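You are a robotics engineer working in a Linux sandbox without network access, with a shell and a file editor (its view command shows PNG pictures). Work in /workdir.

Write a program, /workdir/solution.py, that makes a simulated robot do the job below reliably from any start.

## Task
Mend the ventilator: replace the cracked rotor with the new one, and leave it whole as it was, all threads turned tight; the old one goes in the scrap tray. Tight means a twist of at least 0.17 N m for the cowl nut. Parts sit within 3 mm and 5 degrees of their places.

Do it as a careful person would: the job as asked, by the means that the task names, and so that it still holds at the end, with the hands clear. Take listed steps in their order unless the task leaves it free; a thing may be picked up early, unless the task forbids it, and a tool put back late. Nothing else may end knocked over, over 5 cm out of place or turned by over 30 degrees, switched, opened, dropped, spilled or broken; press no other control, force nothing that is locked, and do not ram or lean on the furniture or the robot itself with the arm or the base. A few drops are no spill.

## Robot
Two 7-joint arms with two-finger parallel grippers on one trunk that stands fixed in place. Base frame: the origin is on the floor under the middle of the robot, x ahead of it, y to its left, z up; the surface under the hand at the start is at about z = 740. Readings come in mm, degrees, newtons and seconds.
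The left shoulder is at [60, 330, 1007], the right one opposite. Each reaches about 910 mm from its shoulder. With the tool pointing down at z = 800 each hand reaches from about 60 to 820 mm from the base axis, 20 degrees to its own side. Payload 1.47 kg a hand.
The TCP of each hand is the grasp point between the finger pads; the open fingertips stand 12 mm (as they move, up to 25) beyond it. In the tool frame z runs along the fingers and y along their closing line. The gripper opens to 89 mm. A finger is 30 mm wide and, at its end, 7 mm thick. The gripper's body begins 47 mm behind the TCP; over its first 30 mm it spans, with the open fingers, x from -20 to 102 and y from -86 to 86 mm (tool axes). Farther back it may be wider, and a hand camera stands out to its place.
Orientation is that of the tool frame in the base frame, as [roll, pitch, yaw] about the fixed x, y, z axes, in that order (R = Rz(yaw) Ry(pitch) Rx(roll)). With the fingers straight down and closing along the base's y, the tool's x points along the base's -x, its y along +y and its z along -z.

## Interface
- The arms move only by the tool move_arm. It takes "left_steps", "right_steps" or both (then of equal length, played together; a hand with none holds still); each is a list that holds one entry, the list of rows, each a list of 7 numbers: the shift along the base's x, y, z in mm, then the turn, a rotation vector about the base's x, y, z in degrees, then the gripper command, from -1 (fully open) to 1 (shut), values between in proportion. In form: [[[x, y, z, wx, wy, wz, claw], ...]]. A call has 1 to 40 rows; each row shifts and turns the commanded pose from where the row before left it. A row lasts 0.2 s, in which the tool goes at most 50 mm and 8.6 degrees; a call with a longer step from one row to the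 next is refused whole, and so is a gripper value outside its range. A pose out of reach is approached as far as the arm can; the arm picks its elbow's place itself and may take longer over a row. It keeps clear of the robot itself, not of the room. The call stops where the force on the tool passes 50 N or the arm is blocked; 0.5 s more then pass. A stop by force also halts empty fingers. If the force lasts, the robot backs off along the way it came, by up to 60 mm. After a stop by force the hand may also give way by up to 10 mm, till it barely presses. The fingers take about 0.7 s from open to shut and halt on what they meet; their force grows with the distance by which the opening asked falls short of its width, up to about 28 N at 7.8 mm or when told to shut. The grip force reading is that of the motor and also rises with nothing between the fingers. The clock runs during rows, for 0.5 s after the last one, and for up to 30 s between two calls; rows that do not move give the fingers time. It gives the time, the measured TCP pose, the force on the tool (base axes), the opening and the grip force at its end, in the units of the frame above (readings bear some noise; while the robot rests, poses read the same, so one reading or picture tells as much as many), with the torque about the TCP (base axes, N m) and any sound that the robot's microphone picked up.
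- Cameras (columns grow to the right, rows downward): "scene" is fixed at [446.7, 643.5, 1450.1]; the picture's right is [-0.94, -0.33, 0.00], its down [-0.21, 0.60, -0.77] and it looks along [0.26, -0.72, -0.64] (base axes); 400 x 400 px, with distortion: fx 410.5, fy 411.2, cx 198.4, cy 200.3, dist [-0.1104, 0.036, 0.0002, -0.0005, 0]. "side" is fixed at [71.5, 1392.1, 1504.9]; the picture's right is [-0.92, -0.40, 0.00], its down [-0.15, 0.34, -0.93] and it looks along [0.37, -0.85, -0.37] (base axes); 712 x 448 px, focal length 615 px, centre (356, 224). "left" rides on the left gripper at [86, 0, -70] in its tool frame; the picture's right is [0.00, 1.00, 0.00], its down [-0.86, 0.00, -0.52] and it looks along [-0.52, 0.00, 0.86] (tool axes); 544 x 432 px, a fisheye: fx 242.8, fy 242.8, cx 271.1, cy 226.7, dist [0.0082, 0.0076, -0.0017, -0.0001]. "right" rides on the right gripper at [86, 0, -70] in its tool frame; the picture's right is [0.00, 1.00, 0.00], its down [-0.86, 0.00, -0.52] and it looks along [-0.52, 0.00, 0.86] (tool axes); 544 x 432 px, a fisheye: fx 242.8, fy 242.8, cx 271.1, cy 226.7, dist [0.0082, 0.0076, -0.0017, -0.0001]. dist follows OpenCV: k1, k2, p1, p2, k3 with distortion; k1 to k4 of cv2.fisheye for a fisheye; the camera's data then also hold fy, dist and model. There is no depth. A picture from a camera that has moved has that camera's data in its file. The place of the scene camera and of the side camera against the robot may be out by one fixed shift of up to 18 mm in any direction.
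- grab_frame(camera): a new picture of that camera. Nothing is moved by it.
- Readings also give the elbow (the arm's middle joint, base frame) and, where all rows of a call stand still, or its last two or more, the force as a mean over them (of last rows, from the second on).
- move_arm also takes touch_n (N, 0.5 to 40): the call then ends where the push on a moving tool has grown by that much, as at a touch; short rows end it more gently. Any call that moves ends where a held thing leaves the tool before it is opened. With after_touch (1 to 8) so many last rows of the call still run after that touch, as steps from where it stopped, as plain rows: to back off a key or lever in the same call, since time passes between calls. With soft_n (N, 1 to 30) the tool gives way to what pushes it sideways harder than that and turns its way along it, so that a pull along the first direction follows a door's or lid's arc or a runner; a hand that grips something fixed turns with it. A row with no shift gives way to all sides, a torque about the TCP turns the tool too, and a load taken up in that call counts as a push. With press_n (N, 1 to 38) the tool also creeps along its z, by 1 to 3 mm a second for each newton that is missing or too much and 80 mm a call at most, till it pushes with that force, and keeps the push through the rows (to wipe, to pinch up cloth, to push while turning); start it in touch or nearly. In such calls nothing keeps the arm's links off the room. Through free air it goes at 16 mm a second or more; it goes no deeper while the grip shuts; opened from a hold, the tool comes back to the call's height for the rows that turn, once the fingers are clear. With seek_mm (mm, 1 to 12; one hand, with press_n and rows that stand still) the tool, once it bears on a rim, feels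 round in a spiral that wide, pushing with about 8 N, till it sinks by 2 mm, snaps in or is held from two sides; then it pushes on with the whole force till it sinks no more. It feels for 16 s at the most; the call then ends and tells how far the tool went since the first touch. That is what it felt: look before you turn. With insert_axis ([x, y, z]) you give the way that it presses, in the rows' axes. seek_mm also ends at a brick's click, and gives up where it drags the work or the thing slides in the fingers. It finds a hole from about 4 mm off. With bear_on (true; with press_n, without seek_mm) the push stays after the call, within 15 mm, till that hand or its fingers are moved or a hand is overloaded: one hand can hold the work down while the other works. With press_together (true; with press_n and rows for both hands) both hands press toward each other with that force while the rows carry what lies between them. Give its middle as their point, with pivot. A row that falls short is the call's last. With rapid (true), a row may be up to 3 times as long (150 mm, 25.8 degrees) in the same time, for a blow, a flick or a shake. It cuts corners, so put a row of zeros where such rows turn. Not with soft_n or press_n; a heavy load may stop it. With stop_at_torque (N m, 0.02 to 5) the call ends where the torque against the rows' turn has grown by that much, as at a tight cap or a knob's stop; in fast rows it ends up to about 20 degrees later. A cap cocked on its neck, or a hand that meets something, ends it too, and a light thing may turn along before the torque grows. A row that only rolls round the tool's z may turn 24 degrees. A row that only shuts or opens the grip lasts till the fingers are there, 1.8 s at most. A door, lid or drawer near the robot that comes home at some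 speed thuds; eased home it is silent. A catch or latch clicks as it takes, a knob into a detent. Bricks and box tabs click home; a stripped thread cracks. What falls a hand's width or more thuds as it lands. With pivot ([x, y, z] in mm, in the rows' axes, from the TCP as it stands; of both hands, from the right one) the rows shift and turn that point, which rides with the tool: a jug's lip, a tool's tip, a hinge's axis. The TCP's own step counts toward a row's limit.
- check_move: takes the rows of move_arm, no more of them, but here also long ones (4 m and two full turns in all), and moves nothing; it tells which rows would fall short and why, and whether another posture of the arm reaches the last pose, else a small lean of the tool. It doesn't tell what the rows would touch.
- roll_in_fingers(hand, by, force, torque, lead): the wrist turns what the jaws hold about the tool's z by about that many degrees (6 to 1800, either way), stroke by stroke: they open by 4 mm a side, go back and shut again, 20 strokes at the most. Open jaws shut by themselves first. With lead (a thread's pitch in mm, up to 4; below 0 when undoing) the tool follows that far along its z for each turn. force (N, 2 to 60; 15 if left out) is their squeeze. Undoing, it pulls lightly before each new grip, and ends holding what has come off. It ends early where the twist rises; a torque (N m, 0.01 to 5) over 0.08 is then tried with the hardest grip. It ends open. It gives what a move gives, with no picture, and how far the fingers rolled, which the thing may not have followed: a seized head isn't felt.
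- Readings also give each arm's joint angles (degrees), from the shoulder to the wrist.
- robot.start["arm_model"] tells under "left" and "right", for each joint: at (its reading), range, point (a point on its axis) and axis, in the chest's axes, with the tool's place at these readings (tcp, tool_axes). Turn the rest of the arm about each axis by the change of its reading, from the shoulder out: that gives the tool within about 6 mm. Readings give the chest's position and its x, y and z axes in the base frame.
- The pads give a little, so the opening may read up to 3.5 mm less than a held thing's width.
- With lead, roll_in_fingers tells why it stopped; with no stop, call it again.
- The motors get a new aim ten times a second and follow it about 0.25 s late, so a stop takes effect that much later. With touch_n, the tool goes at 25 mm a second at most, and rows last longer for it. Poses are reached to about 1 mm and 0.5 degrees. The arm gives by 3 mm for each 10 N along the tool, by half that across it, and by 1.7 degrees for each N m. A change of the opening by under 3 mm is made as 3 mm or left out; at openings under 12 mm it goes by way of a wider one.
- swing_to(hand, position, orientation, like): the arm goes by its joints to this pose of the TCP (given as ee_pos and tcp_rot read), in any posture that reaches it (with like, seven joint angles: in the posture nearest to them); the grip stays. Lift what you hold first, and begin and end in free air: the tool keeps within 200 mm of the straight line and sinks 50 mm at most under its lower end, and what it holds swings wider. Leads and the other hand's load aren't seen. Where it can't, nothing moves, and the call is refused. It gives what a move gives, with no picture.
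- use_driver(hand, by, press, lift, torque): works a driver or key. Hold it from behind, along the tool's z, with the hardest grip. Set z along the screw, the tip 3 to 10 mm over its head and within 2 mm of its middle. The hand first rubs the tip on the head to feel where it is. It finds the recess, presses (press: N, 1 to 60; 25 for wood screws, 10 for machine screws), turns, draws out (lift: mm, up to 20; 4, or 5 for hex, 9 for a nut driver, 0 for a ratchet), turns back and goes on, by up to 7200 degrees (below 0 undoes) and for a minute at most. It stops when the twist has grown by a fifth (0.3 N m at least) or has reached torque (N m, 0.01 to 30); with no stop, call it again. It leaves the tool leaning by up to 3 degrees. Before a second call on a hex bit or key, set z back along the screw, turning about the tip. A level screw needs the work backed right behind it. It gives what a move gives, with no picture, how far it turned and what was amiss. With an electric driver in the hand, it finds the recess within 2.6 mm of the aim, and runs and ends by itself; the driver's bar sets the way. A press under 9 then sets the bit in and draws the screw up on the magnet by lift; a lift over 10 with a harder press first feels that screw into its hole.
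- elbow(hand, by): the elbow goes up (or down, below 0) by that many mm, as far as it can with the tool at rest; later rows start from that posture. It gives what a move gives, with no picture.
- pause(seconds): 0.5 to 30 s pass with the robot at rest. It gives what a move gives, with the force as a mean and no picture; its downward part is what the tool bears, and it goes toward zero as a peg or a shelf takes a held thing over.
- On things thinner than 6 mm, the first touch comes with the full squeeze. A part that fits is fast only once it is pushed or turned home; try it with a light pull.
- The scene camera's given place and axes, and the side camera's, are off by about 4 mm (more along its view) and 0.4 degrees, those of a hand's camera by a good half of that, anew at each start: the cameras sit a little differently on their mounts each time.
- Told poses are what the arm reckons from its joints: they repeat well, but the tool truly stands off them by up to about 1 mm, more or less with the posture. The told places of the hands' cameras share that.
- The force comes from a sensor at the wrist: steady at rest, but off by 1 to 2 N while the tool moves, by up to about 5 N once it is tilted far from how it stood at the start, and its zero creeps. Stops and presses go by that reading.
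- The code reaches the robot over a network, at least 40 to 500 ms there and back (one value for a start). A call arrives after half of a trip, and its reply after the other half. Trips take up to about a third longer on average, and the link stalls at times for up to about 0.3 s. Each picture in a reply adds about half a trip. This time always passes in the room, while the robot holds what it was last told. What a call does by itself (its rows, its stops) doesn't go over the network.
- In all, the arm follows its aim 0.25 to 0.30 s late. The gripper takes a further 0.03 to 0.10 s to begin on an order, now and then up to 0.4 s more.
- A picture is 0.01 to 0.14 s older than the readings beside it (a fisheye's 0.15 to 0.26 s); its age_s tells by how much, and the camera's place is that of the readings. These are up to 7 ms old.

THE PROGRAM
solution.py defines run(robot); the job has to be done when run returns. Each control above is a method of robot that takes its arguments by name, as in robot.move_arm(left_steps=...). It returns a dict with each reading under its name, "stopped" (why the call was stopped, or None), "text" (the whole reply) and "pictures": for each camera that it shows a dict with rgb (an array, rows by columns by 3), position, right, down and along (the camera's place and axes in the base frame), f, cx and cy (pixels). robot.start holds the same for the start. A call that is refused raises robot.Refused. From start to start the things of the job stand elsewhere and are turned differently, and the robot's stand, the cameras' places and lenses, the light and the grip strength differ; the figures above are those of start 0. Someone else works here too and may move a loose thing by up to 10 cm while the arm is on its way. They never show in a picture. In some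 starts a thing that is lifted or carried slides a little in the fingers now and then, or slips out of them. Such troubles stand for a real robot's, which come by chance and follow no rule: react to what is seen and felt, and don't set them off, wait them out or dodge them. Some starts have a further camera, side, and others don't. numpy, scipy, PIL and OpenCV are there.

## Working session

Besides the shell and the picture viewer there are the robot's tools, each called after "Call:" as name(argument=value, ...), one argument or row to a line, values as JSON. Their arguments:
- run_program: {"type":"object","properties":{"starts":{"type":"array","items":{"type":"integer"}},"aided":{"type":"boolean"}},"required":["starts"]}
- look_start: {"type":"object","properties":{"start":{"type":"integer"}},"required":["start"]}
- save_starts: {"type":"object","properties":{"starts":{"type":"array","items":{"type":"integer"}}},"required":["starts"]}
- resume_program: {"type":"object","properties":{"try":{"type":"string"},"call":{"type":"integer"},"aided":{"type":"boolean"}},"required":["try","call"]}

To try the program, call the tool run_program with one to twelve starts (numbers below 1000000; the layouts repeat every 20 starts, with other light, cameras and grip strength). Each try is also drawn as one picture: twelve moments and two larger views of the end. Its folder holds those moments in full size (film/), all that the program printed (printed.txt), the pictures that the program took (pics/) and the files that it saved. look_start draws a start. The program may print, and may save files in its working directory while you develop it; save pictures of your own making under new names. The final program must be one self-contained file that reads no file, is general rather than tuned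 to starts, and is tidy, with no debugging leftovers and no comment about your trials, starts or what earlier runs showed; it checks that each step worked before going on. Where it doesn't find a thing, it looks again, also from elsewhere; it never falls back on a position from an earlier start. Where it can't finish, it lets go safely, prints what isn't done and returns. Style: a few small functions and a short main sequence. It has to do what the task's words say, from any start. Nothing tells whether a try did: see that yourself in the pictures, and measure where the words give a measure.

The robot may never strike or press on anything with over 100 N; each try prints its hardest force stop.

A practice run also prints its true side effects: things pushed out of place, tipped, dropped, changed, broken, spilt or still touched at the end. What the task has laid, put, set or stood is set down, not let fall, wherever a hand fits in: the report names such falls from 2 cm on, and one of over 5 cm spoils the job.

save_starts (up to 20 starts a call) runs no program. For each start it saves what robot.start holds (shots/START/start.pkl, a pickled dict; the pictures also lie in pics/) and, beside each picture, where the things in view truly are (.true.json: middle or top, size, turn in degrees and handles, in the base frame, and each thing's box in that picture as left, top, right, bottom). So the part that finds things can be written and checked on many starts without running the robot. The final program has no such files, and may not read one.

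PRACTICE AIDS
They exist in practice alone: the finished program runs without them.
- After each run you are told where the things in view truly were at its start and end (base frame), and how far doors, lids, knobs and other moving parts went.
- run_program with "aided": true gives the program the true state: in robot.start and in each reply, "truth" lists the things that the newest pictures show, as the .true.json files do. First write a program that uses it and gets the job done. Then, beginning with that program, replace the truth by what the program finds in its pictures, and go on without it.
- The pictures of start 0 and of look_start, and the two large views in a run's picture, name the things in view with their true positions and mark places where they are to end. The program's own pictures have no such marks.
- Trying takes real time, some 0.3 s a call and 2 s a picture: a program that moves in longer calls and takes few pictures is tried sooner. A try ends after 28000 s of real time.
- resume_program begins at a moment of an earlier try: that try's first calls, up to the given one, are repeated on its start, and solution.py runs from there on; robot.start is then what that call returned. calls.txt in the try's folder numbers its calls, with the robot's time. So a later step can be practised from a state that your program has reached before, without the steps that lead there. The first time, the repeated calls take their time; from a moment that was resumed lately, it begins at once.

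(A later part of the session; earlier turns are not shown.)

```bash
cd /workdir && python3 -c "
import json,glob,pickle
for s in range(20):
    d=pickle.load(open(f'shots/{s}/start.pkl','rb'))
    print('==',s,d['left_ee_pos'],d['right_ee_pos'],d['chest position'],list(d['pictures']))
    seen={}
    for f in glob.glob(f'shots/{s}/pics/*.true.json'):
        t=json.load(open(f))
        t=t if isinstance(t,list) else t['things']
        for o in t:
            o=dict(o); o.pop('box',None)
            seen[json.dumps(o)]=o
    for k in sorted(seen): print('   ',k)
"
```

```text
== 0 [483.2, 209.9, 979.4] [495.2, -262.2, 1015.7] [0.1, 0.1, 1007.0] ['scene', 'right', 'left', 'side']
    {"name": "cowl nut", "centre": [602.0, -18.0, 803.0], "size": [24.0, 24.0, 15.0], "yaw": -109.0, "tilt": 0, "foot_top_z": [796.0, 811.0]}
    {"name": "cowl nut", "centre": [644.0, 104.0, 803.0], "size": [24.0, 24.0, 15.0], "yaw": -109.0, "tilt": 0, "foot_top_z": [796.0, 811.0]}
    {"name": "fly screen", "centre": [623.0, 43.0, 768.0], "size": [107.0, 107.0, 45.0], "yaw": -109.0, "tilt": 0, "foot_top_z": [746.0, 791.0]}
    {"name": "rotor", "centre": [576.0, -215.0, 751.0], "size": [78.0, 82.0, 23.0], "yaw": 24.0, "tilt": 0, "foot_top_z": [740.0, 763.0]}
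    {"name": "scrap tray", "centre": [745.0, -210.0, 757.0], "size": [160.0, 130.0, 35.0], "yaw": -90.0, "tilt": 0, "foot_top_z": [740.0, 775.0]}
    {"name": "scrap", "top": [745.0, -210.0, 744.0], "size": [154.0, 124.0], "yaw": -90.0}
    {"name": "vent base", "centre": [623.0, 43.0, 771.0], "size": [180.0, 180.0, 63.0], "yaw": -109.0, "tilt": 0, "foot_top_z": [740.0, 803.0]}
    {"name": "vent cowl", "centre": [623.0, 43.0, 795.0], "size": [164.0, 164.0, 38.0], "yaw": -109.0, "tilt": 0, "foot_top_z": [776.0, 814.0]}
    {"name": "vent leaflet", "centre": [894.0, 150.0, 873.0], "size": [420.0, 193.0, 265.0], "yaw": -96.0, "tilt": 0, "foot_top_z": [740.0, 1005.0]}
== 1 [458.4, 256.7, 1075.2] [437.1, -151.8, 1011.9] [0.1, -0.1, 1006.9] ['scene', 'right', 'left', 'side']
    {"name": "cowl nut", "centre": [508.0, 212.0, 803.0], "size": [24.0, 24.0, 15.0], "yaw": -62.0, "tilt": 0, "foot_top_z": [796.0, 811.0]}
    {"name": "cowl nut", "centre": [569.0, 100.0, 803.0], "size": [24.0, 24.0, 15.0], "yaw": -62.0, "tilt": 0, "foot_top_z": [796.0, 811.0]}
    {"name": "fly screen", "centre": [538.0, 156.0, 768.0], "size": [107.0, 107.0, 45.0], "yaw": -62.0, "tilt": 0, "foot_top_z": [746.0, 791.0]}
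    {"name": "rotor", "centre": [548.0, -162.0, 751.0], "size": [78.0, 82.0, 23.0], "yaw": -36.0, "tilt": 0, "foot_top_z": [740.0, 763.0]}
    {"name": "scrap tray", "centre": [695.0, -210.0, 757.0], "size": [160.0, 130.0, 35.0], "yaw": -90.0, "tilt": 0, "foot_top_z": [740.0, 775.0]}
    {"name": "scrap", "top": [695.0, -210.0, 744.0], "size": [154.0, 124.0], "yaw": -90.0}
    {"name": "vent base", "centre": [538.0, 156.0, 771.0], "size": [180.0, 180.0, 63.0], "yaw": -62.0, "tilt": 0, "foot_top_z": [740.0, 803.0]}
    {"name": "vent cowl", "centre": [538.0, 156.0, 795.0], "size": [164.0, 164.0, 38.0], "yaw": -62.0, "tilt": 0, "foot_top_z": [776.0, 814.0]}
    {"name": "vent leaflet", "centre": [833.0, 237.0, 873.0], "size": [420.0, 193.0, 265.0], "yaw": -89.0, "tilt": 0, "foot_top_z": [740.0, 1005.0]}
== 2 [464.8, 378.3, 982.2] [491.4, -116.9, 1041.2] [-0.0, -0.1, 1007.1] ['scene', 'right', 'left', 'side']
    {"name": "cowl nut", "centre": [495.0, 143.0, 803.0], "size": [24.0, 24.0, 15.0], "yaw": -138.0, "tilt": 0, "foot_top_z": [796.0, 811.0]}
    {"name": "cowl nut", "centre": [590.0, 229.0, 803.0], "size": [24.0, 24.0, 15.0], "yaw": -138.0, "tilt": 0, "foot_top_z": [796.0, 811.0]}
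    {"name": "fly screen", "centre": [542.0, 186.0, 768.0], "size": [107.0, 107.0, 45.0], "yaw": -138.0, "tilt": 0, "foot_top_z": [746.0, 791.0]}
    {"name": "rotor", "centre": [566.0, -20.0, 751.0], "size": [78.0, 82.0, 23.0], "yaw": -91.0, "tilt": 0, "foot_top_z": [740.0, 763.0]}
    {"name": "scrap tray", "centre": [645.0, -210.0, 757.0], "size": [160.0, 130.0, 35.0], "yaw": -90.0, "tilt": 0, "foot_top_z": [740.0, 775.0]}
    {"name": "scrap", "top": [645.0, -210.0, 744.0], "size": [154.0, 124.0], "yaw": -90.0}
    {"name": "vent base", "centre": [542.0, 186.0, 771.0], "size": [180.0, 180.0, 63.0], "yaw": -138.0, "tilt": 0, "foot_top_z": [740.0, 803.0]}
    {"name": "vent cowl", "centre": [542.0, 186.0, 795.0], "size": [164.0, 164.0, 38.0], "yaw": -138.0, "tilt": 0, "foot_top_z": [776.0, 814.0]}
== 3 [384.6, 460.3, 1088.1] [455.6, 79.5, 989.5] [0.1, -0.0, 1007.1] ['scene', 'right', 'left', 'side']
    {"name": "cowl nut", "centre": [454.0, 358.0, 803.0], "size": [24.0, 24.0, 15.0], "yaw": -84.0, "tilt": 0, "foot_top_z": [796.0, 811.0]}
    {"name": "cowl nut", "centre": [467.0, 231.0, 803.0], "size": [24.0, 24.0, 15.0], "yaw": -84.0, "tilt": 0, "foot_top_z": [796.0, 811.0]}
    {"name": "fly screen", "centre": [460.0, 295.0, 768.0], "size": [107.0, 107.0, 45.0], "yaw": -84.0, "tilt": 0, "foot_top_z": [746.0, 791.0]}
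    {"name": "rotor", "centre": [431.0, 62.0, 751.0], "size": [78.0, 82.0, 23.0], "yaw": -22.0, "tilt": 0, "foot_top_z": [740.0, 763.0]}
    {"name": "scrap tray", "centre": [607.0, 13.0, 757.0], "size": [160.0, 130.0, 35.0], "yaw": 33.0, "tilt": 0, "foot_top_z": [740.0, 775.0]}
    {"name": "scrap", "top": [607.0, 13.0, 744.0], "size": [154.0, 124.0], "yaw": 33.0}
    {"name": "vent base", "centre": [460.0, 295.0, 771.0], "size": [180.0, 180.0, 63.0], "yaw": -84.0, "tilt": 0, "foot_top_z": [740.0, 803.0]}
    {"name": "vent cowl", "centre": [460.0, 295.0, 795.0], "size": [164.0, 164.0, 38.0], "yaw": -84.0, "tilt": 0, "foot_top_z": [776.0, 814.0]}
    {"name": "vent leaflet", "centre": [846.0, 158.0, 873.0], "size": [420.0, 193.0, 265.0], "yaw": -84.0, "tilt": 0, "foot_top_z": [740.0, 1005.0]}
== 4 [401.5, 230.2, 1088.3] [458.1, -60.7, 987.3] [0.0, -0.1, 1006.8] ['scene', 'right', 'left', 'side']
    {"name": "cowl nut", "centre": [512.0, 116.0, 803.0], "size": [24.0, 24.0, 15.0], "yaw": -115.0, "tilt": 0, "foot_top_z": [796.0, 811.0]}
    {"name": "cowl nut", "centre": [565.0, 233.0, 803.0], "size": [24.0, 24.0, 15.0], "yaw": -115.0, "tilt": 0, "foot_top_z": [796.0, 811.0]}
    {"name": "fly screen", "centre": [539.0, 174.0, 768.0], "size": [107.0, 107.0, 45.0], "yaw": -115.0, "tilt": 0, "foot_top_z": [746.0, 791.0]}
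    {"name": "rotor", "centre": [394.0, -21.0, 751.0], "size": [78.0, 82.0, 23.0], "yaw": -78.0, "tilt": 0, "foot_top_z": [740.0, 763.0]}
    {"name": "scrap tray", "centre": [595.0, -160.0, 757.0], "size": [160.0, 130.0, 35.0], "yaw": -90.0, "tilt": 0, "foot_top_z": [740.0, 775.0]}
    {"name": "scrap", "top": [595.0, -160.0, 744.0], "size": [154.0, 124.0], "yaw": -90.0}
    {"name": "vent base", "centre": [539.0, 174.0, 771.0], "size": [180.0, 180.0, 63.0], "yaw": -115.0, "tilt": 0, "foot_top_z": [740.0, 803.0]}
    {"name": "vent cowl", "centre": [539.0, 174.0, 795.0], "size": [164.0, 164.0, 38.0], "yaw": -115.0, "tilt": 0, "foot_top_z": [776.0, 814.0]}
== 5 [458.0, 390.6, 1088.0] [522.5, -50.4, 1033.1] [-0.2, -0.1, 1007.2] ['scene', 'right', 'left', 'side']
    {"name": "cowl nut", "centre": [617.0, 313.0, 803.0], "size": [24.0, 24.0, 15.0], "yaw": -86.0, "tilt": 0, "foot_top_z": [796.0, 811.0]}
    {"name": "cowl nut", "centre": [626.0, 186.0, 803.0], "size": [24.0, 24.0, 15.0], "yaw": -86.0, "tilt": 0, "foot_top_z": [796.0, 811.0]}
    {"name": "fly screen", "centre": [622.0, 249.0, 768.0], "size": [107.0, 107.0, 45.0], "yaw": -86.0, "tilt": 0, "foot_top_z": [746.0, 791.0]}
    {"name": "rotor", "centre": [402.0, 104.0, 751.0], "size": [78.0, 82.0, 23.0], "yaw": 132.0, "tilt": 0, "foot_top_z": [740.0, 763.0]}
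    {"name": "scrap tray", "centre": [595.0, -160.0, 757.0], "size": [160.0, 130.0, 35.0], "yaw": -90.0, "tilt": 0, "foot_top_z": [740.0, 775.0]}
    {"name": "scrap", "top": [595.0, -160.0, 744.0], "size": [154.0, 124.0], "yaw": -90.0}
    {"name": "vent base", "centre": [622.0, 249.0, 771.0], "size": [180.0, 180.0, 63.0], "yaw": -86.0, "tilt": 0, "foot_top_z": [740.0, 803.0]}
    {"name": "vent cowl", "centre": [622.0, 249.0, 795.0], "size": [164.0, 164.0, 38.0], "yaw": -86.0, "tilt": 0, "foot_top_z": [776.0, 814.0]}
== 6 [411.3, 212.0, 1053.9] [449.0, -112.7, 980.6] [0.0, -0.1, 1007.1] ['scene', 'right', 'left', 'side']
    {"name": "cowl nut", "centre": [561.0, 75.0, 803.0], "size": [24.0, 24.0, 15.0], "yaw": -101.0, "tilt": 0, "foot_top_z": [796.0, 811.0]}
    {"name": "cowl nut", "centre": [585.0, 201.0, 803.0], "size": [24.0, 24.0, 15.0], "yaw": -101.0, "tilt": 0, "foot_top_z": [796.0, 811.0]}
    {"name": "fly screen", "centre": [573.0, 138.0, 768.0], "size": [107.0, 107.0, 45.0], "yaw": -101.0, "tilt": 0, "foot_top_z": [746.0, 791.0]}
    {"name": "rotor", "centre": [678.0, -29.0, 751.0], "size": [78.0, 82.0, 23.0], "yaw": 80.0, "tilt": 0, "foot_top_z": [740.0, 763.0]}
    {"name": "scrap tray", "centre": [510.0, -162.0, 757.0], "size": [160.0, 130.0, 35.0], "yaw": -167.0, "tilt": 0, "foot_top_z": [740.0, 775.0]}
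    {"name": "scrap", "top": [510.0, -162.0, 744.0], "size": [154.0, 124.0], "yaw": -167.0}
    {"name": "vent base", "centre": [573.0, 138.0, 771.0], "size": [180.0, 180.0, 63.0], "yaw": -101.0, "tilt": 0, "foot_top_z": [740.0, 803.0]}
    {"name": "vent cowl", "centre": [573.0, 138.0, 795.0], "size": [164.0, 164.0, 38.0], "yaw": -101.0, "tilt": 0, "foot_top_z": [776.0, 814.0]}
== 7 [479.5, 425.1, 1025.4] [390.3, -30.9, 1060.0] [0.2, -0.1, 1007.0] ['scene', 'right', 'left', 'side']
    {"name": "cowl nut", "centre": [522.0, 236.0, 803.0], "size": [24.0, 24.0, 15.0], "yaw": -89.0, "tilt": 0, "foot_top_z": [796.0, 811.0]}
    {"name": "cowl nut", "centre": [524.0, 108.0, 803.0], "size": [24.0, 24.0, 15.0], "yaw": -89.0, "tilt": 0, "foot_top_z": [796.0, 811.0]}
    {"name": "fly screen", "centre": [523.0, 172.0, 768.0], "size": [107.0, 107.0, 45.0], "yaw": -89.0, "tilt": 0, "foot_top_z": [746.0, 791.0]}
    {"name": "rotor", "centre": [315.0, -182.0, 751.0], "size": [78.0, 82.0, 23.0], "yaw": 148.0, "tilt": 0, "foot_top_z": [740.0, 763.0]}
    {"name": "scrap tray", "centre": [493.0, -87.0, 757.0], "size": [160.0, 130.0, 35.0], "yaw": 118.0, "tilt": 0, "foot_top_z": [740.0, 775.0]}
    {"name": "scrap", "top": [493.0, -87.0, 744.0], "size": [154.0, 124.0], "yaw": 118.0}
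    {"name": "vent base", "centre": [523.0, 172.0, 771.0], "size": [180.0, 180.0, 63.0], "yaw": -89.0, "tilt": 0, "foot_top_z": [740.0, 803.0]}
    {"name": "vent cowl", "centre": [523.0, 172.0, 795.0], "size": [164.0, 164.0, 38.0], "yaw": -89.0, "tilt": 0, "foot_top_z": [776.0, 814.0]}
    {"name": "vent leaflet", "centre": [779.0, 231.0, 873.0], "size": [420.0, 193.0, 265.0], "yaw": -105.0, "tilt": 0, "foot_top_z": [740.0, 1005.0]}
== 8 [404.7, 311.9, 1048.3] [389.6, -40.7, 1063.1] [-0.2, 0.0, 1006.8] ['scene', 'right', 'left', 'side']
    {"name": "cowl nut", "centre": [477.0, 205.0, 803.0], "size": [24.0, 24.0, 15.0], "yaw": -136.0, "tilt": 0, "foot_top_z": [796.0, 811.0]}
    {"name": "cowl nut", "centre": [569.0, 294.0, 803.0], "size": [24.0, 24.0, 15.0], "yaw": -136.0, "tilt": 0, "foot_top_z": [796.0, 811.0]}
    {"name": "fly screen", "centre": [523.0, 249.0, 768.0], "size": [107.0, 107.0, 45.0], "yaw": -136.0, "tilt": 0, "foot_top_z": [746.0, 791.0]}
    {"name": "rotor", "centre": [469.0, -9.0, 751.0], "size": [78.0, 82.0, 23.0], "yaw": 15.0, "tilt": 0, "foot_top_z": [740.0, 763.0]}
    {"name": "scrap tray", "centre": [595.0, -160.0, 757.0], "size": [160.0, 130.0, 35.0], "yaw": -90.0, "tilt": 0, "foot_top_z": [740.0, 775.0]}
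    {"name": "scrap", "top": [595.0, -160.0, 744.0], "size": [154.0, 124.0], "yaw": -90.0}
    {"name": "vent base", "centre": [523.0, 249.0, 771.0], "size": [180.0, 180.0, 63.0], "yaw": -136.0, "tilt": 0, "foot_top_z": [740.0, 803.0]}
    {"name": "vent cowl", "centre": [523.0, 249.0, 795.0], "size": [164.0, 164.0, 38.0], "yaw": -136.0, "tilt": 0, "foot_top_z": [776.0, 814.0]}
== 9 [443.5, 309.2, 1048.3] [453.0, -94.8, 1015.2] [0.1, -0.0, 1007.0] ['scene', 'right', 'left', 'side']
    {"name": "cowl nut", "centre": [618.0, 160.0, 803.0], "size": [24.0, 24.0, 15.0], "yaw": -108.0, "tilt": 0, "foot_top_z": [796.0, 811.0]}
    {"name": "cowl nut", "centre": [657.0, 282.0, 803.0], "size": [24.0, 24.0, 15.0], "yaw": -108.0, "tilt": 0, "foot_top_z": [796.0, 811.0]}
    {"name": "fly screen", "centre": [637.0, 221.0, 768.0], "size": [107.0, 107.0, 45.0], "yaw": -108.0, "tilt": 0, "foot_top_z": [746.0, 791.0]}
    {"name": "rotor", "centre": [475.0, 7.0, 751.0], "size": [78.0, 82.0, 23.0], "yaw": -118.0, "tilt": 0, "foot_top_z": [740.0, 763.0]}
    {"name": "scrap tray", "centre": [695.0, -110.0, 757.0], "size": [160.0, 130.0, 35.0], "yaw": -90.0, "tilt": 0, "foot_top_z": [740.0, 775.0]}
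    {"name": "scrap", "top": [695.0, -110.0, 744.0], "size": [154.0, 124.0], "yaw": -90.0}
    {"name": "vent base", "centre": [637.0, 221.0, 771.0], "size": [180.0, 180.0, 63.0], "yaw": -108.0, "tilt": 0, "foot_top_z": [740.0, 803.0]}
    {"name": "vent cowl", "centre": [637.0, 221.0, 795.0], "size": [164.0, 164.0, 38.0], "yaw": -108.0, "tilt": 0, "foot_top_z": [776.0, 814.0]}
== 10 [377.8, 267.1, 1085.9] [454.0, -93.4, 1032.6] [0.0, -0.0, 1006.8] ['scene', 'right', 'left', 'side']
    {"name": "cowl nut", "centre": [574.0, 192.0, 803.0], "size": [24.0, 24.0, 15.0], "yaw": -11.0, "tilt": 0, "foot_top_z": [796.0, 811.0]}
    {"name": "cowl nut", "centre": [700.0, 168.0, 803.0], "size": [24.0, 24.0, 15.0], "yaw": -11.0, "tilt": 0, "foot_top_z": [796.0, 811.0]}
    {"name": "fly screen", "centre": [637.0, 180.0, 768.0], "size": [107.0, 107.0, 45.0], "yaw": -11.0, "tilt": 0, "foot_top_z": [746.0, 791.0]}
    {"name": "rotor", "centre": [670.0, -20.0, 751.0], "size": [78.0, 82.0, 23.0], "yaw": 118.0, "tilt": 0, "foot_top_z": [740.0, 763.0]}
    {"name": "scrap tray", "centre": [745.0, -210.0, 757.0], "size": [160.0, 130.0, 35.0], "yaw": -90.0, "tilt": 0, "foot_top_z": [740.0, 775.0]}
    {"name": "scrap", "top": [745.0, -210.0, 744.0], "size": [154.0, 124.0], "yaw": -90.0}
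    {"name": "vent base", "centre": [637.0, 180.0, 771.0], "size": [180.0, 180.0, 63.0], "yaw": -11.0, "tilt": 0, "foot_top_z": [740.0, 803.0]}
    {"name": "vent cowl", "centre": [637.0, 180.0, 795.0], "size": [164.0, 164.0, 38.0], "yaw": -11.0, "tilt": 0, "foot_top_z": [776.0, 814.0]}
== 11 [491.7, 449.2, 1032.7] [462.6, 16.1, 1016.2] [-0.1, 0.2, 1006.9] ['scene', 'right', 'left', 'side']
    {"name": "cowl nut", "centre": [428.0, 164.0, 803.0], "size": [24.0, 24.0, 15.0], "yaw": -103.0, "tilt": 0, "foot_top_z": [796.0, 811.0]}
    {"name": "cowl nut", "centre": [456.0, 289.0, 803.0], "size": [24.0, 24.0, 15.0], "yaw": -103.0, "tilt": 0, "foot_top_z": [796.0, 811.0]}
    {"name": "fly screen", "centre": [442.0, 226.0, 768.0], "size": [107.0, 107.0, 45.0], "yaw": -103.0, "tilt": 0, "foot_top_z": [746.0, 791.0]}
    {"name": "rotor", "centre": [614.0, 121.0, 751.0], "size": [78.0, 82.0, 23.0], "yaw": -78.0, "tilt": 0, "foot_top_z": [740.0, 763.0]}
    {"name": "scrap tray", "centre": [595.0, -60.0, 757.0], "size": [160.0, 130.0, 35.0], "yaw": -90.0, "tilt": 0, "foot_top_z": [740.0, 775.0]}
    {"name": "scrap", "top": [595.0, -60.0, 744.0], "size": [154.0, 124.0], "yaw": -90.0}
    {"name": "vent base", "centre": [442.0, 226.0, 771.0], "size": [180.0, 180.0, 63.0], "yaw": -103.0, "tilt": 0, "foot_top_z": [740.0, 803.0]}
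    {"name": "vent cowl", "centre": [442.0, 226.0, 795.0], "size": [164.0, 164.0, 38.0], "yaw": -103.0, "tilt": 0, "foot_top_z": [776.0, 814.0]}
== 12 [414.6, 206.9, 1087.9] [413.5, -205.7, 1062.5] [-0.2, -0.2, 1007.0] ['scene', 'right', 'left', 'side']
    {"name": "cowl nut", "centre": [693.0, 97.0, 803.0], "size": [24.0, 24.0, 15.0], "yaw": -78.0, "tilt": 0, "foot_top_z": [796.0, 811.0]}
    {"name": "cowl nut", "centre": [720.0, -28.0, 803.0], "size": [24.0, 24.0, 15.0], "yaw": -78.0, "tilt": 0, "foot_top_z": [796.0, 811.0]}
    {"name": "fly screen", "centre": [707.0, 34.0, 768.0], "size": [107.0, 107.0, 45.0], "yaw": -78.0, "tilt": 0, "foot_top_z": [746.0, 791.0]}
    {"name": "rotor", "centre": [559.0, -185.0, 751.0], "size": [78.0, 82.0, 23.0], "yaw": 135.0, "tilt": 0, "foot_top_z": [740.0, 763.0]}
    {"name": "scrap tray", "centre": [712.0, -179.0, 757.0], "size": [160.0, 130.0, 35.0], "yaw": -94.0, "tilt": 0, "foot_top_z": [740.0, 775.0]}
    {"name": "scrap", "top": [712.0, -179.0, 744.0], "size": [154.0, 124.0], "yaw": -94.0}
    {"name": "vent base", "centre": [707.0, 34.0, 771.0], "size": [180.0, 180.0, 63.0], "yaw": -78.0, "tilt": 0, "foot_top_z": [740.0, 803.0]}
    {"name": "vent cowl", "centre": [707.0, 34.0, 795.0], "size": [164.0, 164.0, 38.0], "yaw": -78.0, "tilt": 0, "foot_top_z": [776.0, 814.0]}
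== 13 [459.6, 276.2, 979.4] [460.2, -47.3, 1011.6] [0.0, 0.0, 1007.1] ['scene', 'right', 'left', 'side']
    {"name": "cowl nut", "centre": [512.0, 127.0, 803.0], "size": [24.0, 24.0, 15.0], "yaw": -128.0, "tilt": 0, "foot_top_z": [796.0, 811.0]}
    {"name": "cowl nut", "centre": [591.0, 228.0, 803.0], "size": [24.0, 24.0, 15.0], "yaw": -128.0, "tilt": 0, "foot_top_z": [796.0, 811.0]}
    {"name": "fly screen", "centre": [552.0, 177.0, 768.0], "size": [107.0, 107.0, 45.0], "yaw": -128.0, "tilt": 0, "foot_top_z": [746.0, 791.0]}
    {"name": "rotor", "centre": [430.0, -100.0, 751.0], "size": [78.0, 82.0, 23.0], "yaw": -104.0, "tilt": 0, "foot_top_z": [740.0, 763.0]}
    {"name": "scrap tray", "centre": [595.0, -110.0, 757.0], "size": [160.0, 130.0, 35.0], "yaw": -90.0, "tilt": 0, "foot_top_z": [740.0, 775.0]}
    {"name": "scrap", "top": [595.0, -110.0, 744.0], "size": [154.0, 124.0], "yaw": -90.0}
    {"name": "vent base", "centre": [552.0, 177.0, 771.0], "size": [180.0, 180.0, 63.0], "yaw": -128.0, "tilt": 0, "foot_top_z": [740.0, 803.0]}
    {"name": "vent cowl", "centre": [552.0, 177.0, 795.0], "size": [164.0, 164.0, 38.0], "yaw": -128.0, "tilt": 0, "foot_top_z": [776.0, 814.0]}
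    {"name": "vent leaflet", "centre": [862.0, 168.0, 873.0], "size": [420.0, 193.0, 265.0], "yaw": -94.0, "tilt": 0, "foot_top_z": [740.0, 1005.0]}
== 14 [446.2, 292.6, 1006.3] [551.6, -201.4, 983.5] [-0.1, -0.1, 1007.0] ['scene', 'right', 'left', 'side']
    {"name": "cowl nut", "centre": [523.0, 178.0, 803.0], "size": [24.0, 24.0, 15.0], "yaw": -30.0, "tilt": 0, "foot_top_z": [796.0, 811.0]}
    {"name": "cowl nut", "centre": [633.0, 113.0, 803.0], "size": [24.0, 24.0, 15.0], "yaw": -30.0, "tilt": 0, "foot_top_z": [796.0, 811.0]}
    {"name": "fly screen", "centre": [578.0, 146.0, 768.0], "size": [107.0, 107.0, 45.0], "yaw": -30.0, "tilt": 0, "foot_top_z": [746.0, 791.0]}
    {"name": "rotor", "centre": [437.0, -138.0, 751.0], "size": [78.0, 82.0, 23.0], "yaw": -127.0, "tilt": 0, "foot_top_z": [740.0, 763.0]}
    {"name": "scrap tray", "centre": [595.0, -260.0, 757.0], "size": [160.0, 130.0, 35.0], "yaw": -90.0, "tilt": 0, "foot_top_z": [740.0, 775.0]}
    {"name": "scrap", "top": [595.0, -260.0, 744.0], "size": [154.0, 124.0], "yaw": -90.0}
    {"name": "vent base", "centre": [578.0, 146.0, 771.0], "size": [180.0, 180.0, 63.0], "yaw": -30.0, "tilt": 0, "foot_top_z": [740.0, 803.0]}
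    {"name": "vent cowl", "centre": [578.0, 146.0, 795.0], "size": [164.0, 164.0, 38.0], "yaw": -30.0, "tilt": 0, "foot_top_z": [776.0, 814.0]}
    {"name": "vent leaflet", "centre": [854.0, 40.0, 873.0], "size": [420.0, 193.0, 265.0], "yaw": -86.0, "tilt": 0, "foot_top_z": [740.0, 1005.0]}
== 15 [409.5, 343.3, 1041.0] [460.2, -42.7, 1045.3] [0.0, 0.0, 1007.0] ['scene', 'right', 'left', 'side']
    {"name": "cowl nut", "centre": [550.0, 171.0, 803.0], "size": [24.0, 24.0, 15.0], "yaw": -97.0, "tilt": 0, "foot_top_z": [796.0, 811.0]}
    {"name": "cowl nut", "centre": [566.0, 298.0, 803.0], "size": [24.0, 24.0, 15.0], "yaw": -97.0, "tilt": 0, "foot_top_z": [796.0, 811.0]}
    {"name": "fly screen", "centre": [558.0, 234.0, 768.0], "size": [107.0, 107.0, 45.0], "yaw": -97.0, "tilt": 0, "foot_top_z": [746.0, 791.0]}
    {"name": "rotor", "centre": [739.0, 77.0, 751.0], "size": [78.0, 82.0, 23.0], "yaw": 110.0, "tilt": 0, "foot_top_z": [740.0, 763.0]}
    {"name": "scrap tray", "centre": [658.0, -116.0, 757.0], "size": [160.0, 130.0, 35.0], "yaw": 36.0, "tilt": 0, "foot_top_z": [740.0, 775.0]}
    {"name": "scrap", "top": [658.0, -116.0, 744.0], "size": [154.0, 124.0], "yaw": 36.0}
    {"name": "vent base", "centre": [558.0, 234.0, 771.0], "size": [180.0, 180.0, 63.0], "yaw": -97.0, "tilt": 0, "foot_top_z": [740.0, 803.0]}
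    {"name": "vent cowl", "centre": [558.0, 234.0, 795.0], "size": [164.0, 164.0, 38.0], "yaw": -97.0, "tilt": 0, "foot_top_z": [776.0, 814.0]}
== 16 [392.8, 244.9, 1057.6] [511.4, -87.8, 1019.9] [-0.1, -0.1, 1007.1] ['scene', 'right', 'left', 'side']
    {"name": "cowl nut", "centre": [494.0, 214.0, 803.0], "size": [24.0, 24.0, 15.0], "yaw": -60.0, "tilt": 0, "foot_top_z": [796.0, 811.0]}
    {"name": "cowl nut", "centre": [559.0, 103.0, 803.0], "size": [24.0, 24.0, 15.0], "yaw": -60.0, "tilt": 0, "foot_top_z": [796.0, 811.0]}
    {"name": "fly screen", "centre": [526.0, 158.0, 768.0], "size": [107.0, 107.0, 45.0], "yaw": -60.0, "tilt": 0, "foot_top_z": [746.0, 791.0]}
    {"name": "rotor", "centre": [414.0, -102.0, 751.0], "size": [78.0, 82.0, 23.0], "yaw": -147.0, "tilt": 0, "foot_top_z": [740.0, 763.0]}
    {"name": "scrap tray", "centre": [565.0, -95.0, 757.0], "size": [160.0, 130.0, 35.0], "yaw": -93.0, "tilt": 0, "foot_top_z": [740.0, 775.0]}
    {"name": "scrap", "top": [565.0, -95.0, 744.0], "size": [154.0, 124.0], "yaw": -93.0}
    {"name": "vent base", "centre": [526.0, 158.0, 771.0], "size": [180.0, 180.0, 63.0], "yaw": -60.0, "tilt": 0, "foot_top_z": [740.0, 803.0]}
    {"name": "vent cowl", "centre": [526.0, 158.0, 795.0], "size": [164.0, 164.0, 38.0], "yaw": -60.0, "tilt": 0, "foot_top_z": [776.0, 814.0]}
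== 17 [431.7, 295.1, 1042.7] [457.8, -66.7, 996.3] [-0.2, -0.0, 1007.0] ['scene', 'right', 'left', 'side']
    {"name": "cowl nut", "centre": [560.0, 226.0, 803.0], "size": [24.0, 24.0, 15.0], "yaw": -71.0, "tilt": 0, "foot_top_z": [796.0, 811.0]}
    {"name": "cowl nut", "centre": [603.0, 105.0, 803.0], "size": [24.0, 24.0, 15.0], "yaw": -71.0, "tilt": 0, "foot_top_z": [796.0, 811.0]}
    {"name": "fly screen", "centre": [581.0, 165.0, 768.0], "size": [107.0, 107.0, 45.0], "yaw": -71.0, "tilt": 0, "foot_top_z": [746.0, 791.0]}
    {"name": "rotor", "centre": [544.0, -44.0, 751.0], "size": [78.0, 82.0, 23.0], "yaw": -38.0, "tilt": 0, "foot_top_z": [740.0, 763.0]}
    {"name": "scrap tray", "centre": [546.0, -208.0, 757.0], "size": [160.0, 130.0, 35.0], "yaw": -156.0, "tilt": 0, "foot_top_z": [740.0, 775.0]}
    {"name": "scrap", "top": [546.0, -208.0, 744.0], "size": [154.0, 124.0], "yaw": -156.0}
    {"name": "vent base", "centre": [581.0, 165.0, 771.0], "size": [180.0, 180.0, 63.0], "yaw": -71.0, "tilt": 0, "foot_top_z": [740.0, 803.0]}
    {"name": "vent cowl", "centre": [581.0, 165.0, 795.0], "size": [164.0, 164.0, 38.0], "yaw": -71.0, "tilt": 0, "foot_top_z": [776.0, 814.0]}
    {"name": "vent leaflet", "centre": [815.0, -39.0, 873.0], "size": [420.0, 193.0, 265.0], "yaw": -92.0, "tilt": 0, "foot_top_z": [740.0, 1005.0]}
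== 18 [422.6, 188.7, 1052.7] [406.2, -221.7, 1067.0] [0.1, 0.1, 1006.8] ['scene', 'right', 'left', 'side']
    {"name": "cowl nut", "centre": [572.0, 106.0, 803.0], "size": [24.0, 24.0, 15.0], "yaw": -85.0, "tilt": 0, "foot_top_z": [796.0, 811.0]}
    {"name": "cowl nut", "centre": [584.0, -21.0, 803.0], "size": [24.0, 24.0, 15.0], "yaw": -85.0, "tilt": 0, "foot_top_z": [796.0, 811.0]}
    {"name": "fly screen", "centre": [578.0, 43.0, 768.0], "size": [107.0, 107.0, 45.0], "yaw": -85.0, "tilt": 0, "foot_top_z": [746.0, 791.0]}
    {"name": "rotor", "centre": [468.0, -165.0, 751.0], "size": [78.0, 82.0, 23.0], "yaw": -85.0, "tilt": 0, "foot_top_z": [740.0, 763.0]}
    {"name": "scrap tray", "centre": [595.0, -260.0, 757.0], "size": [160.0, 130.0, 35.0], "yaw": -90.0, "tilt": 0, "foot_top_z": [740.0, 775.0]}
    {"name": "scrap", "top": [595.0, -260.0, 744.0], "size": [154.0, 124.0], "yaw": -90.0}
    {"name": "vent base", "centre": [578.0, 43.0, 771.0], "size": [180.0, 180.0, 63.0], "yaw": -85.0, "tilt": 0, "foot_top_z": [740.0, 803.0]}
    {"name": "vent cowl", "centre": [578.0, 43.0, 795.0], "size": [164.0, 164.0, 38.0], "yaw": -85.0, "tilt": 0, "foot_top_z": [776.0, 814.0]}
== 19 [466.6, 238.7, 1016.4] [380.7, -92.4, 1069.6] [0.1, -0.1, 1007.0] ['scene', 'right', 'left', 'side']
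    {"name": "cowl nut", "centre": [652.0, 103.0, 803.0], "size": [24.0, 24.0, 15.0], "yaw": -125.0, "tilt": 0, "foot_top_z": [796.0, 811.0]}
    {"name": "cowl nut", "centre": [726.0, 208.0, 803.0], "size": [24.0, 24.0, 15.0], "yaw": -125.0, "tilt": 0, "foot_top_z": [796.0, 811.0]}
    {"name": "fly screen", "centre": [689.0, 155.0, 768.0], "size": [107.0, 107.0, 45.0], "yaw": -125.0, "tilt": 0, "foot_top_z": [746.0, 791.0]}
    {"name": "rotor", "centre": [522.0, -58.0, 751.0], "size": [78.0, 82.0, 23.0], "yaw": -105.0, "tilt": 0, "foot_top_z": [740.0, 763.0]}
    {"name": "scrap", "top": [695.0, -260.0, 744.0], "size": [154.0, 124.0], "yaw": -90.0}
    {"name": "vent base", "centre": [689.0, 155.0, 771.0], "size": [180.0, 180.0, 63.0], "yaw": -125.0, "tilt": 0, "foot_top_z": [740.0, 803.0]}
    {"name": "vent cowl", "centre": [689.0, 155.0, 795.0], "size": [164.0, 164.0, 38.0], "yaw": -125.0, "tilt": 0, "foot_top_z": [776.0, 814.0]}
```

```bash
cd /workdir && mkdir -p my && python3 -c "
from PIL import Image
W=Image.new('RGB',(2000,1600))
for s in range(20):
    W.paste(Image.open(f'shots/{s}/pics/000_scene.png').resize((400,400)),((s%5)*400,(s//5)*400))
W.save('my/scenes.png')
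for c in ['left','right']:
  W=Image.new('RGB',(544*4,432*5))
  for s in range(20):
    W.paste(Image.open(f'shots/{s}/pics/000_{c}.png'),((s%4)*544,(s//4)*432))
  W.save(f'my/{c}s.png')
W=Image.new('RGB',(534*4,336*5))
for s in range(20):
    W.paste(Image.open(f'shots/{s}/pics/000_side.png').resize((534,336)),((s%4)*534,(s//4)*336))
W.save('my/sides.png')
import pickle
for s in range(20):
    d=pickle.load(open(f'shots/{s}/start.pkl','rb'))
    print(s,[(c,p['rgb'].shape,p['f'],p['cx'],p['cy'],p['position'].round()) for c,p in d['pictures'].items() if c in('scene','left')])
"
```

```text
0 [('scene', (400, 400, 3), 410.5, 198.4, 200.3, array([ 447.,  644., 1450.])), ('left', (432, 544, 3), 242.8, 271.1, 226.7, array([ 398.,  210., 1048.]))]
1 [('scene', (400, 400, 3), 474.1, 198.4, 200.3, array([ 214.,  907., 1757.])), ('left', (432, 544, 3), 242.8, 271.1, 226.7, array([ 373.,  257., 1144.]))]
2 [('scene', (400, 400, 3), 370.3, 198.4, 200.3, array([1134.,  493., 1396.])), ('left', (432, 544, 3), 242.8, 271.1, 226.7, array([ 380.,  378., 1051.]))]
3 [('scene', (400, 400, 3), 371.5, 198.4, 200.3, array([ 987.,  109., 1567.])), ('left', (432, 544, 3), 242.8, 271.1, 226.7, array([ 300.,  460., 1157.]))]
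4 [('scene', (400, 400, 3), 474.1, 198.4, 200.3, array([-1.00e+00,  8.66e+02,  1.48e+03])), ('left', (432, 544, 3), 242.8, 271.1, 226.7, array([ 317.,  230., 1157.]))]
5 [('scene', (400, 400, 3), 474.1, 198.4, 200.3, array([1081., -657., 1682.])), ('left', (432, 544, 3), 242.8, 271.1, 226.7, array([ 373.,  391., 1157.]))]
6 [('scene', (400, 400, 3), 326.3, 198.4, 200.3, array([ 481., -671., 1356.])), ('left', (432, 544, 3), 242.8, 271.1, 226.7, array([ 326.,  212., 1123.]))]
7 [('scene', (400, 400, 3), 388.2, 198.4, 200.3, array([1032.,  261., 1536.])), ('left', (432, 544, 3), 242.8, 271.1, 226.7, array([ 394.,  425., 1095.]))]
8 [('scene', (400, 400, 3), 474.1, 198.4, 200.3, array([-185., 1288., 1768.])), ('left', (432, 544, 3), 242.8, 271.1, 226.7, array([ 320.,  312., 1118.]))]
9 [('scene', (400, 400, 3), 370.4, 198.4, 200.3, array([ 269.,  782., 1340.])), ('left', (432, 544, 3), 242.8, 271.1, 226.7, array([ 359.,  310., 1118.]))]
10 [('scene', (400, 400, 3), 432.5, 198.4, 200.3, array([ 310.,  540., 1526.])), ('left', (432, 544, 3), 242.8, 271.1, 226.7, array([ 292.,  267., 1155.]))]
11 [('scene', (400, 400, 3), 348.0, 198.4, 200.3, array([ 411., -532., 1349.])), ('left', (432, 544, 3), 242.8, 271.1, 226.7, array([ 406.,  449., 1102.]))]
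12 [('scene', (400, 400, 3), 364.3, 198.4, 200.3, array([ 455.,  455., 1543.])), ('left', (432, 544, 3), 242.8, 271.1, 226.7, array([ 329.,  206., 1157.]))]
13 [('scene', (400, 400, 3), 363.5, 198.4, 200.3, array([ 473.,  774., 1299.])), ('left', (432, 544, 3), 242.8, 271.1, 226.7, array([ 374.,  276., 1048.]))]
14 [('scene', (400, 400, 3), 474.1, 198.4, 200.3, array([ 144.,  931., 1483.])), ('left', (432, 544, 3), 242.8, 271.1, 226.7, array([ 361.,  292., 1075.]))]
15 [('scene', (400, 400, 3), 474.1, 198.4, 200.3, array([ 517., -950., 1499.])), ('left', (432, 544, 3), 242.8, 271.1, 226.7, array([ 324.,  343., 1110.]))]
16 [('scene', (400, 400, 3), 316.5, 198.4, 200.3, array([ 907., -204., 1604.])), ('left', (432, 544, 3), 242.8, 271.1, 226.7, array([ 307.,  245., 1126.]))]
17 [('scene', (400, 400, 3), 474.1, 198.4, 200.3, array([1252.,  213., 1772.])), ('left', (432, 544, 3), 242.8, 271.1, 226.7, array([ 347.,  295., 1112.]))]
18 [('scene', (400, 400, 3), 366.4, 198.4, 200.3, array([ 723., -509., 1566.])), ('left', (432, 544, 3), 242.8, 271.1, 226.7, array([ 337.,  189., 1122.]))]
19 [('scene', (400, 400, 3), 474.1, 198.4, 200.3, array([ 221., -854., 1689.])), ('left', (432, 544, 3), 242.8, 271.1, 226.7, array([ 381.,  238., 1086.]))]
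```

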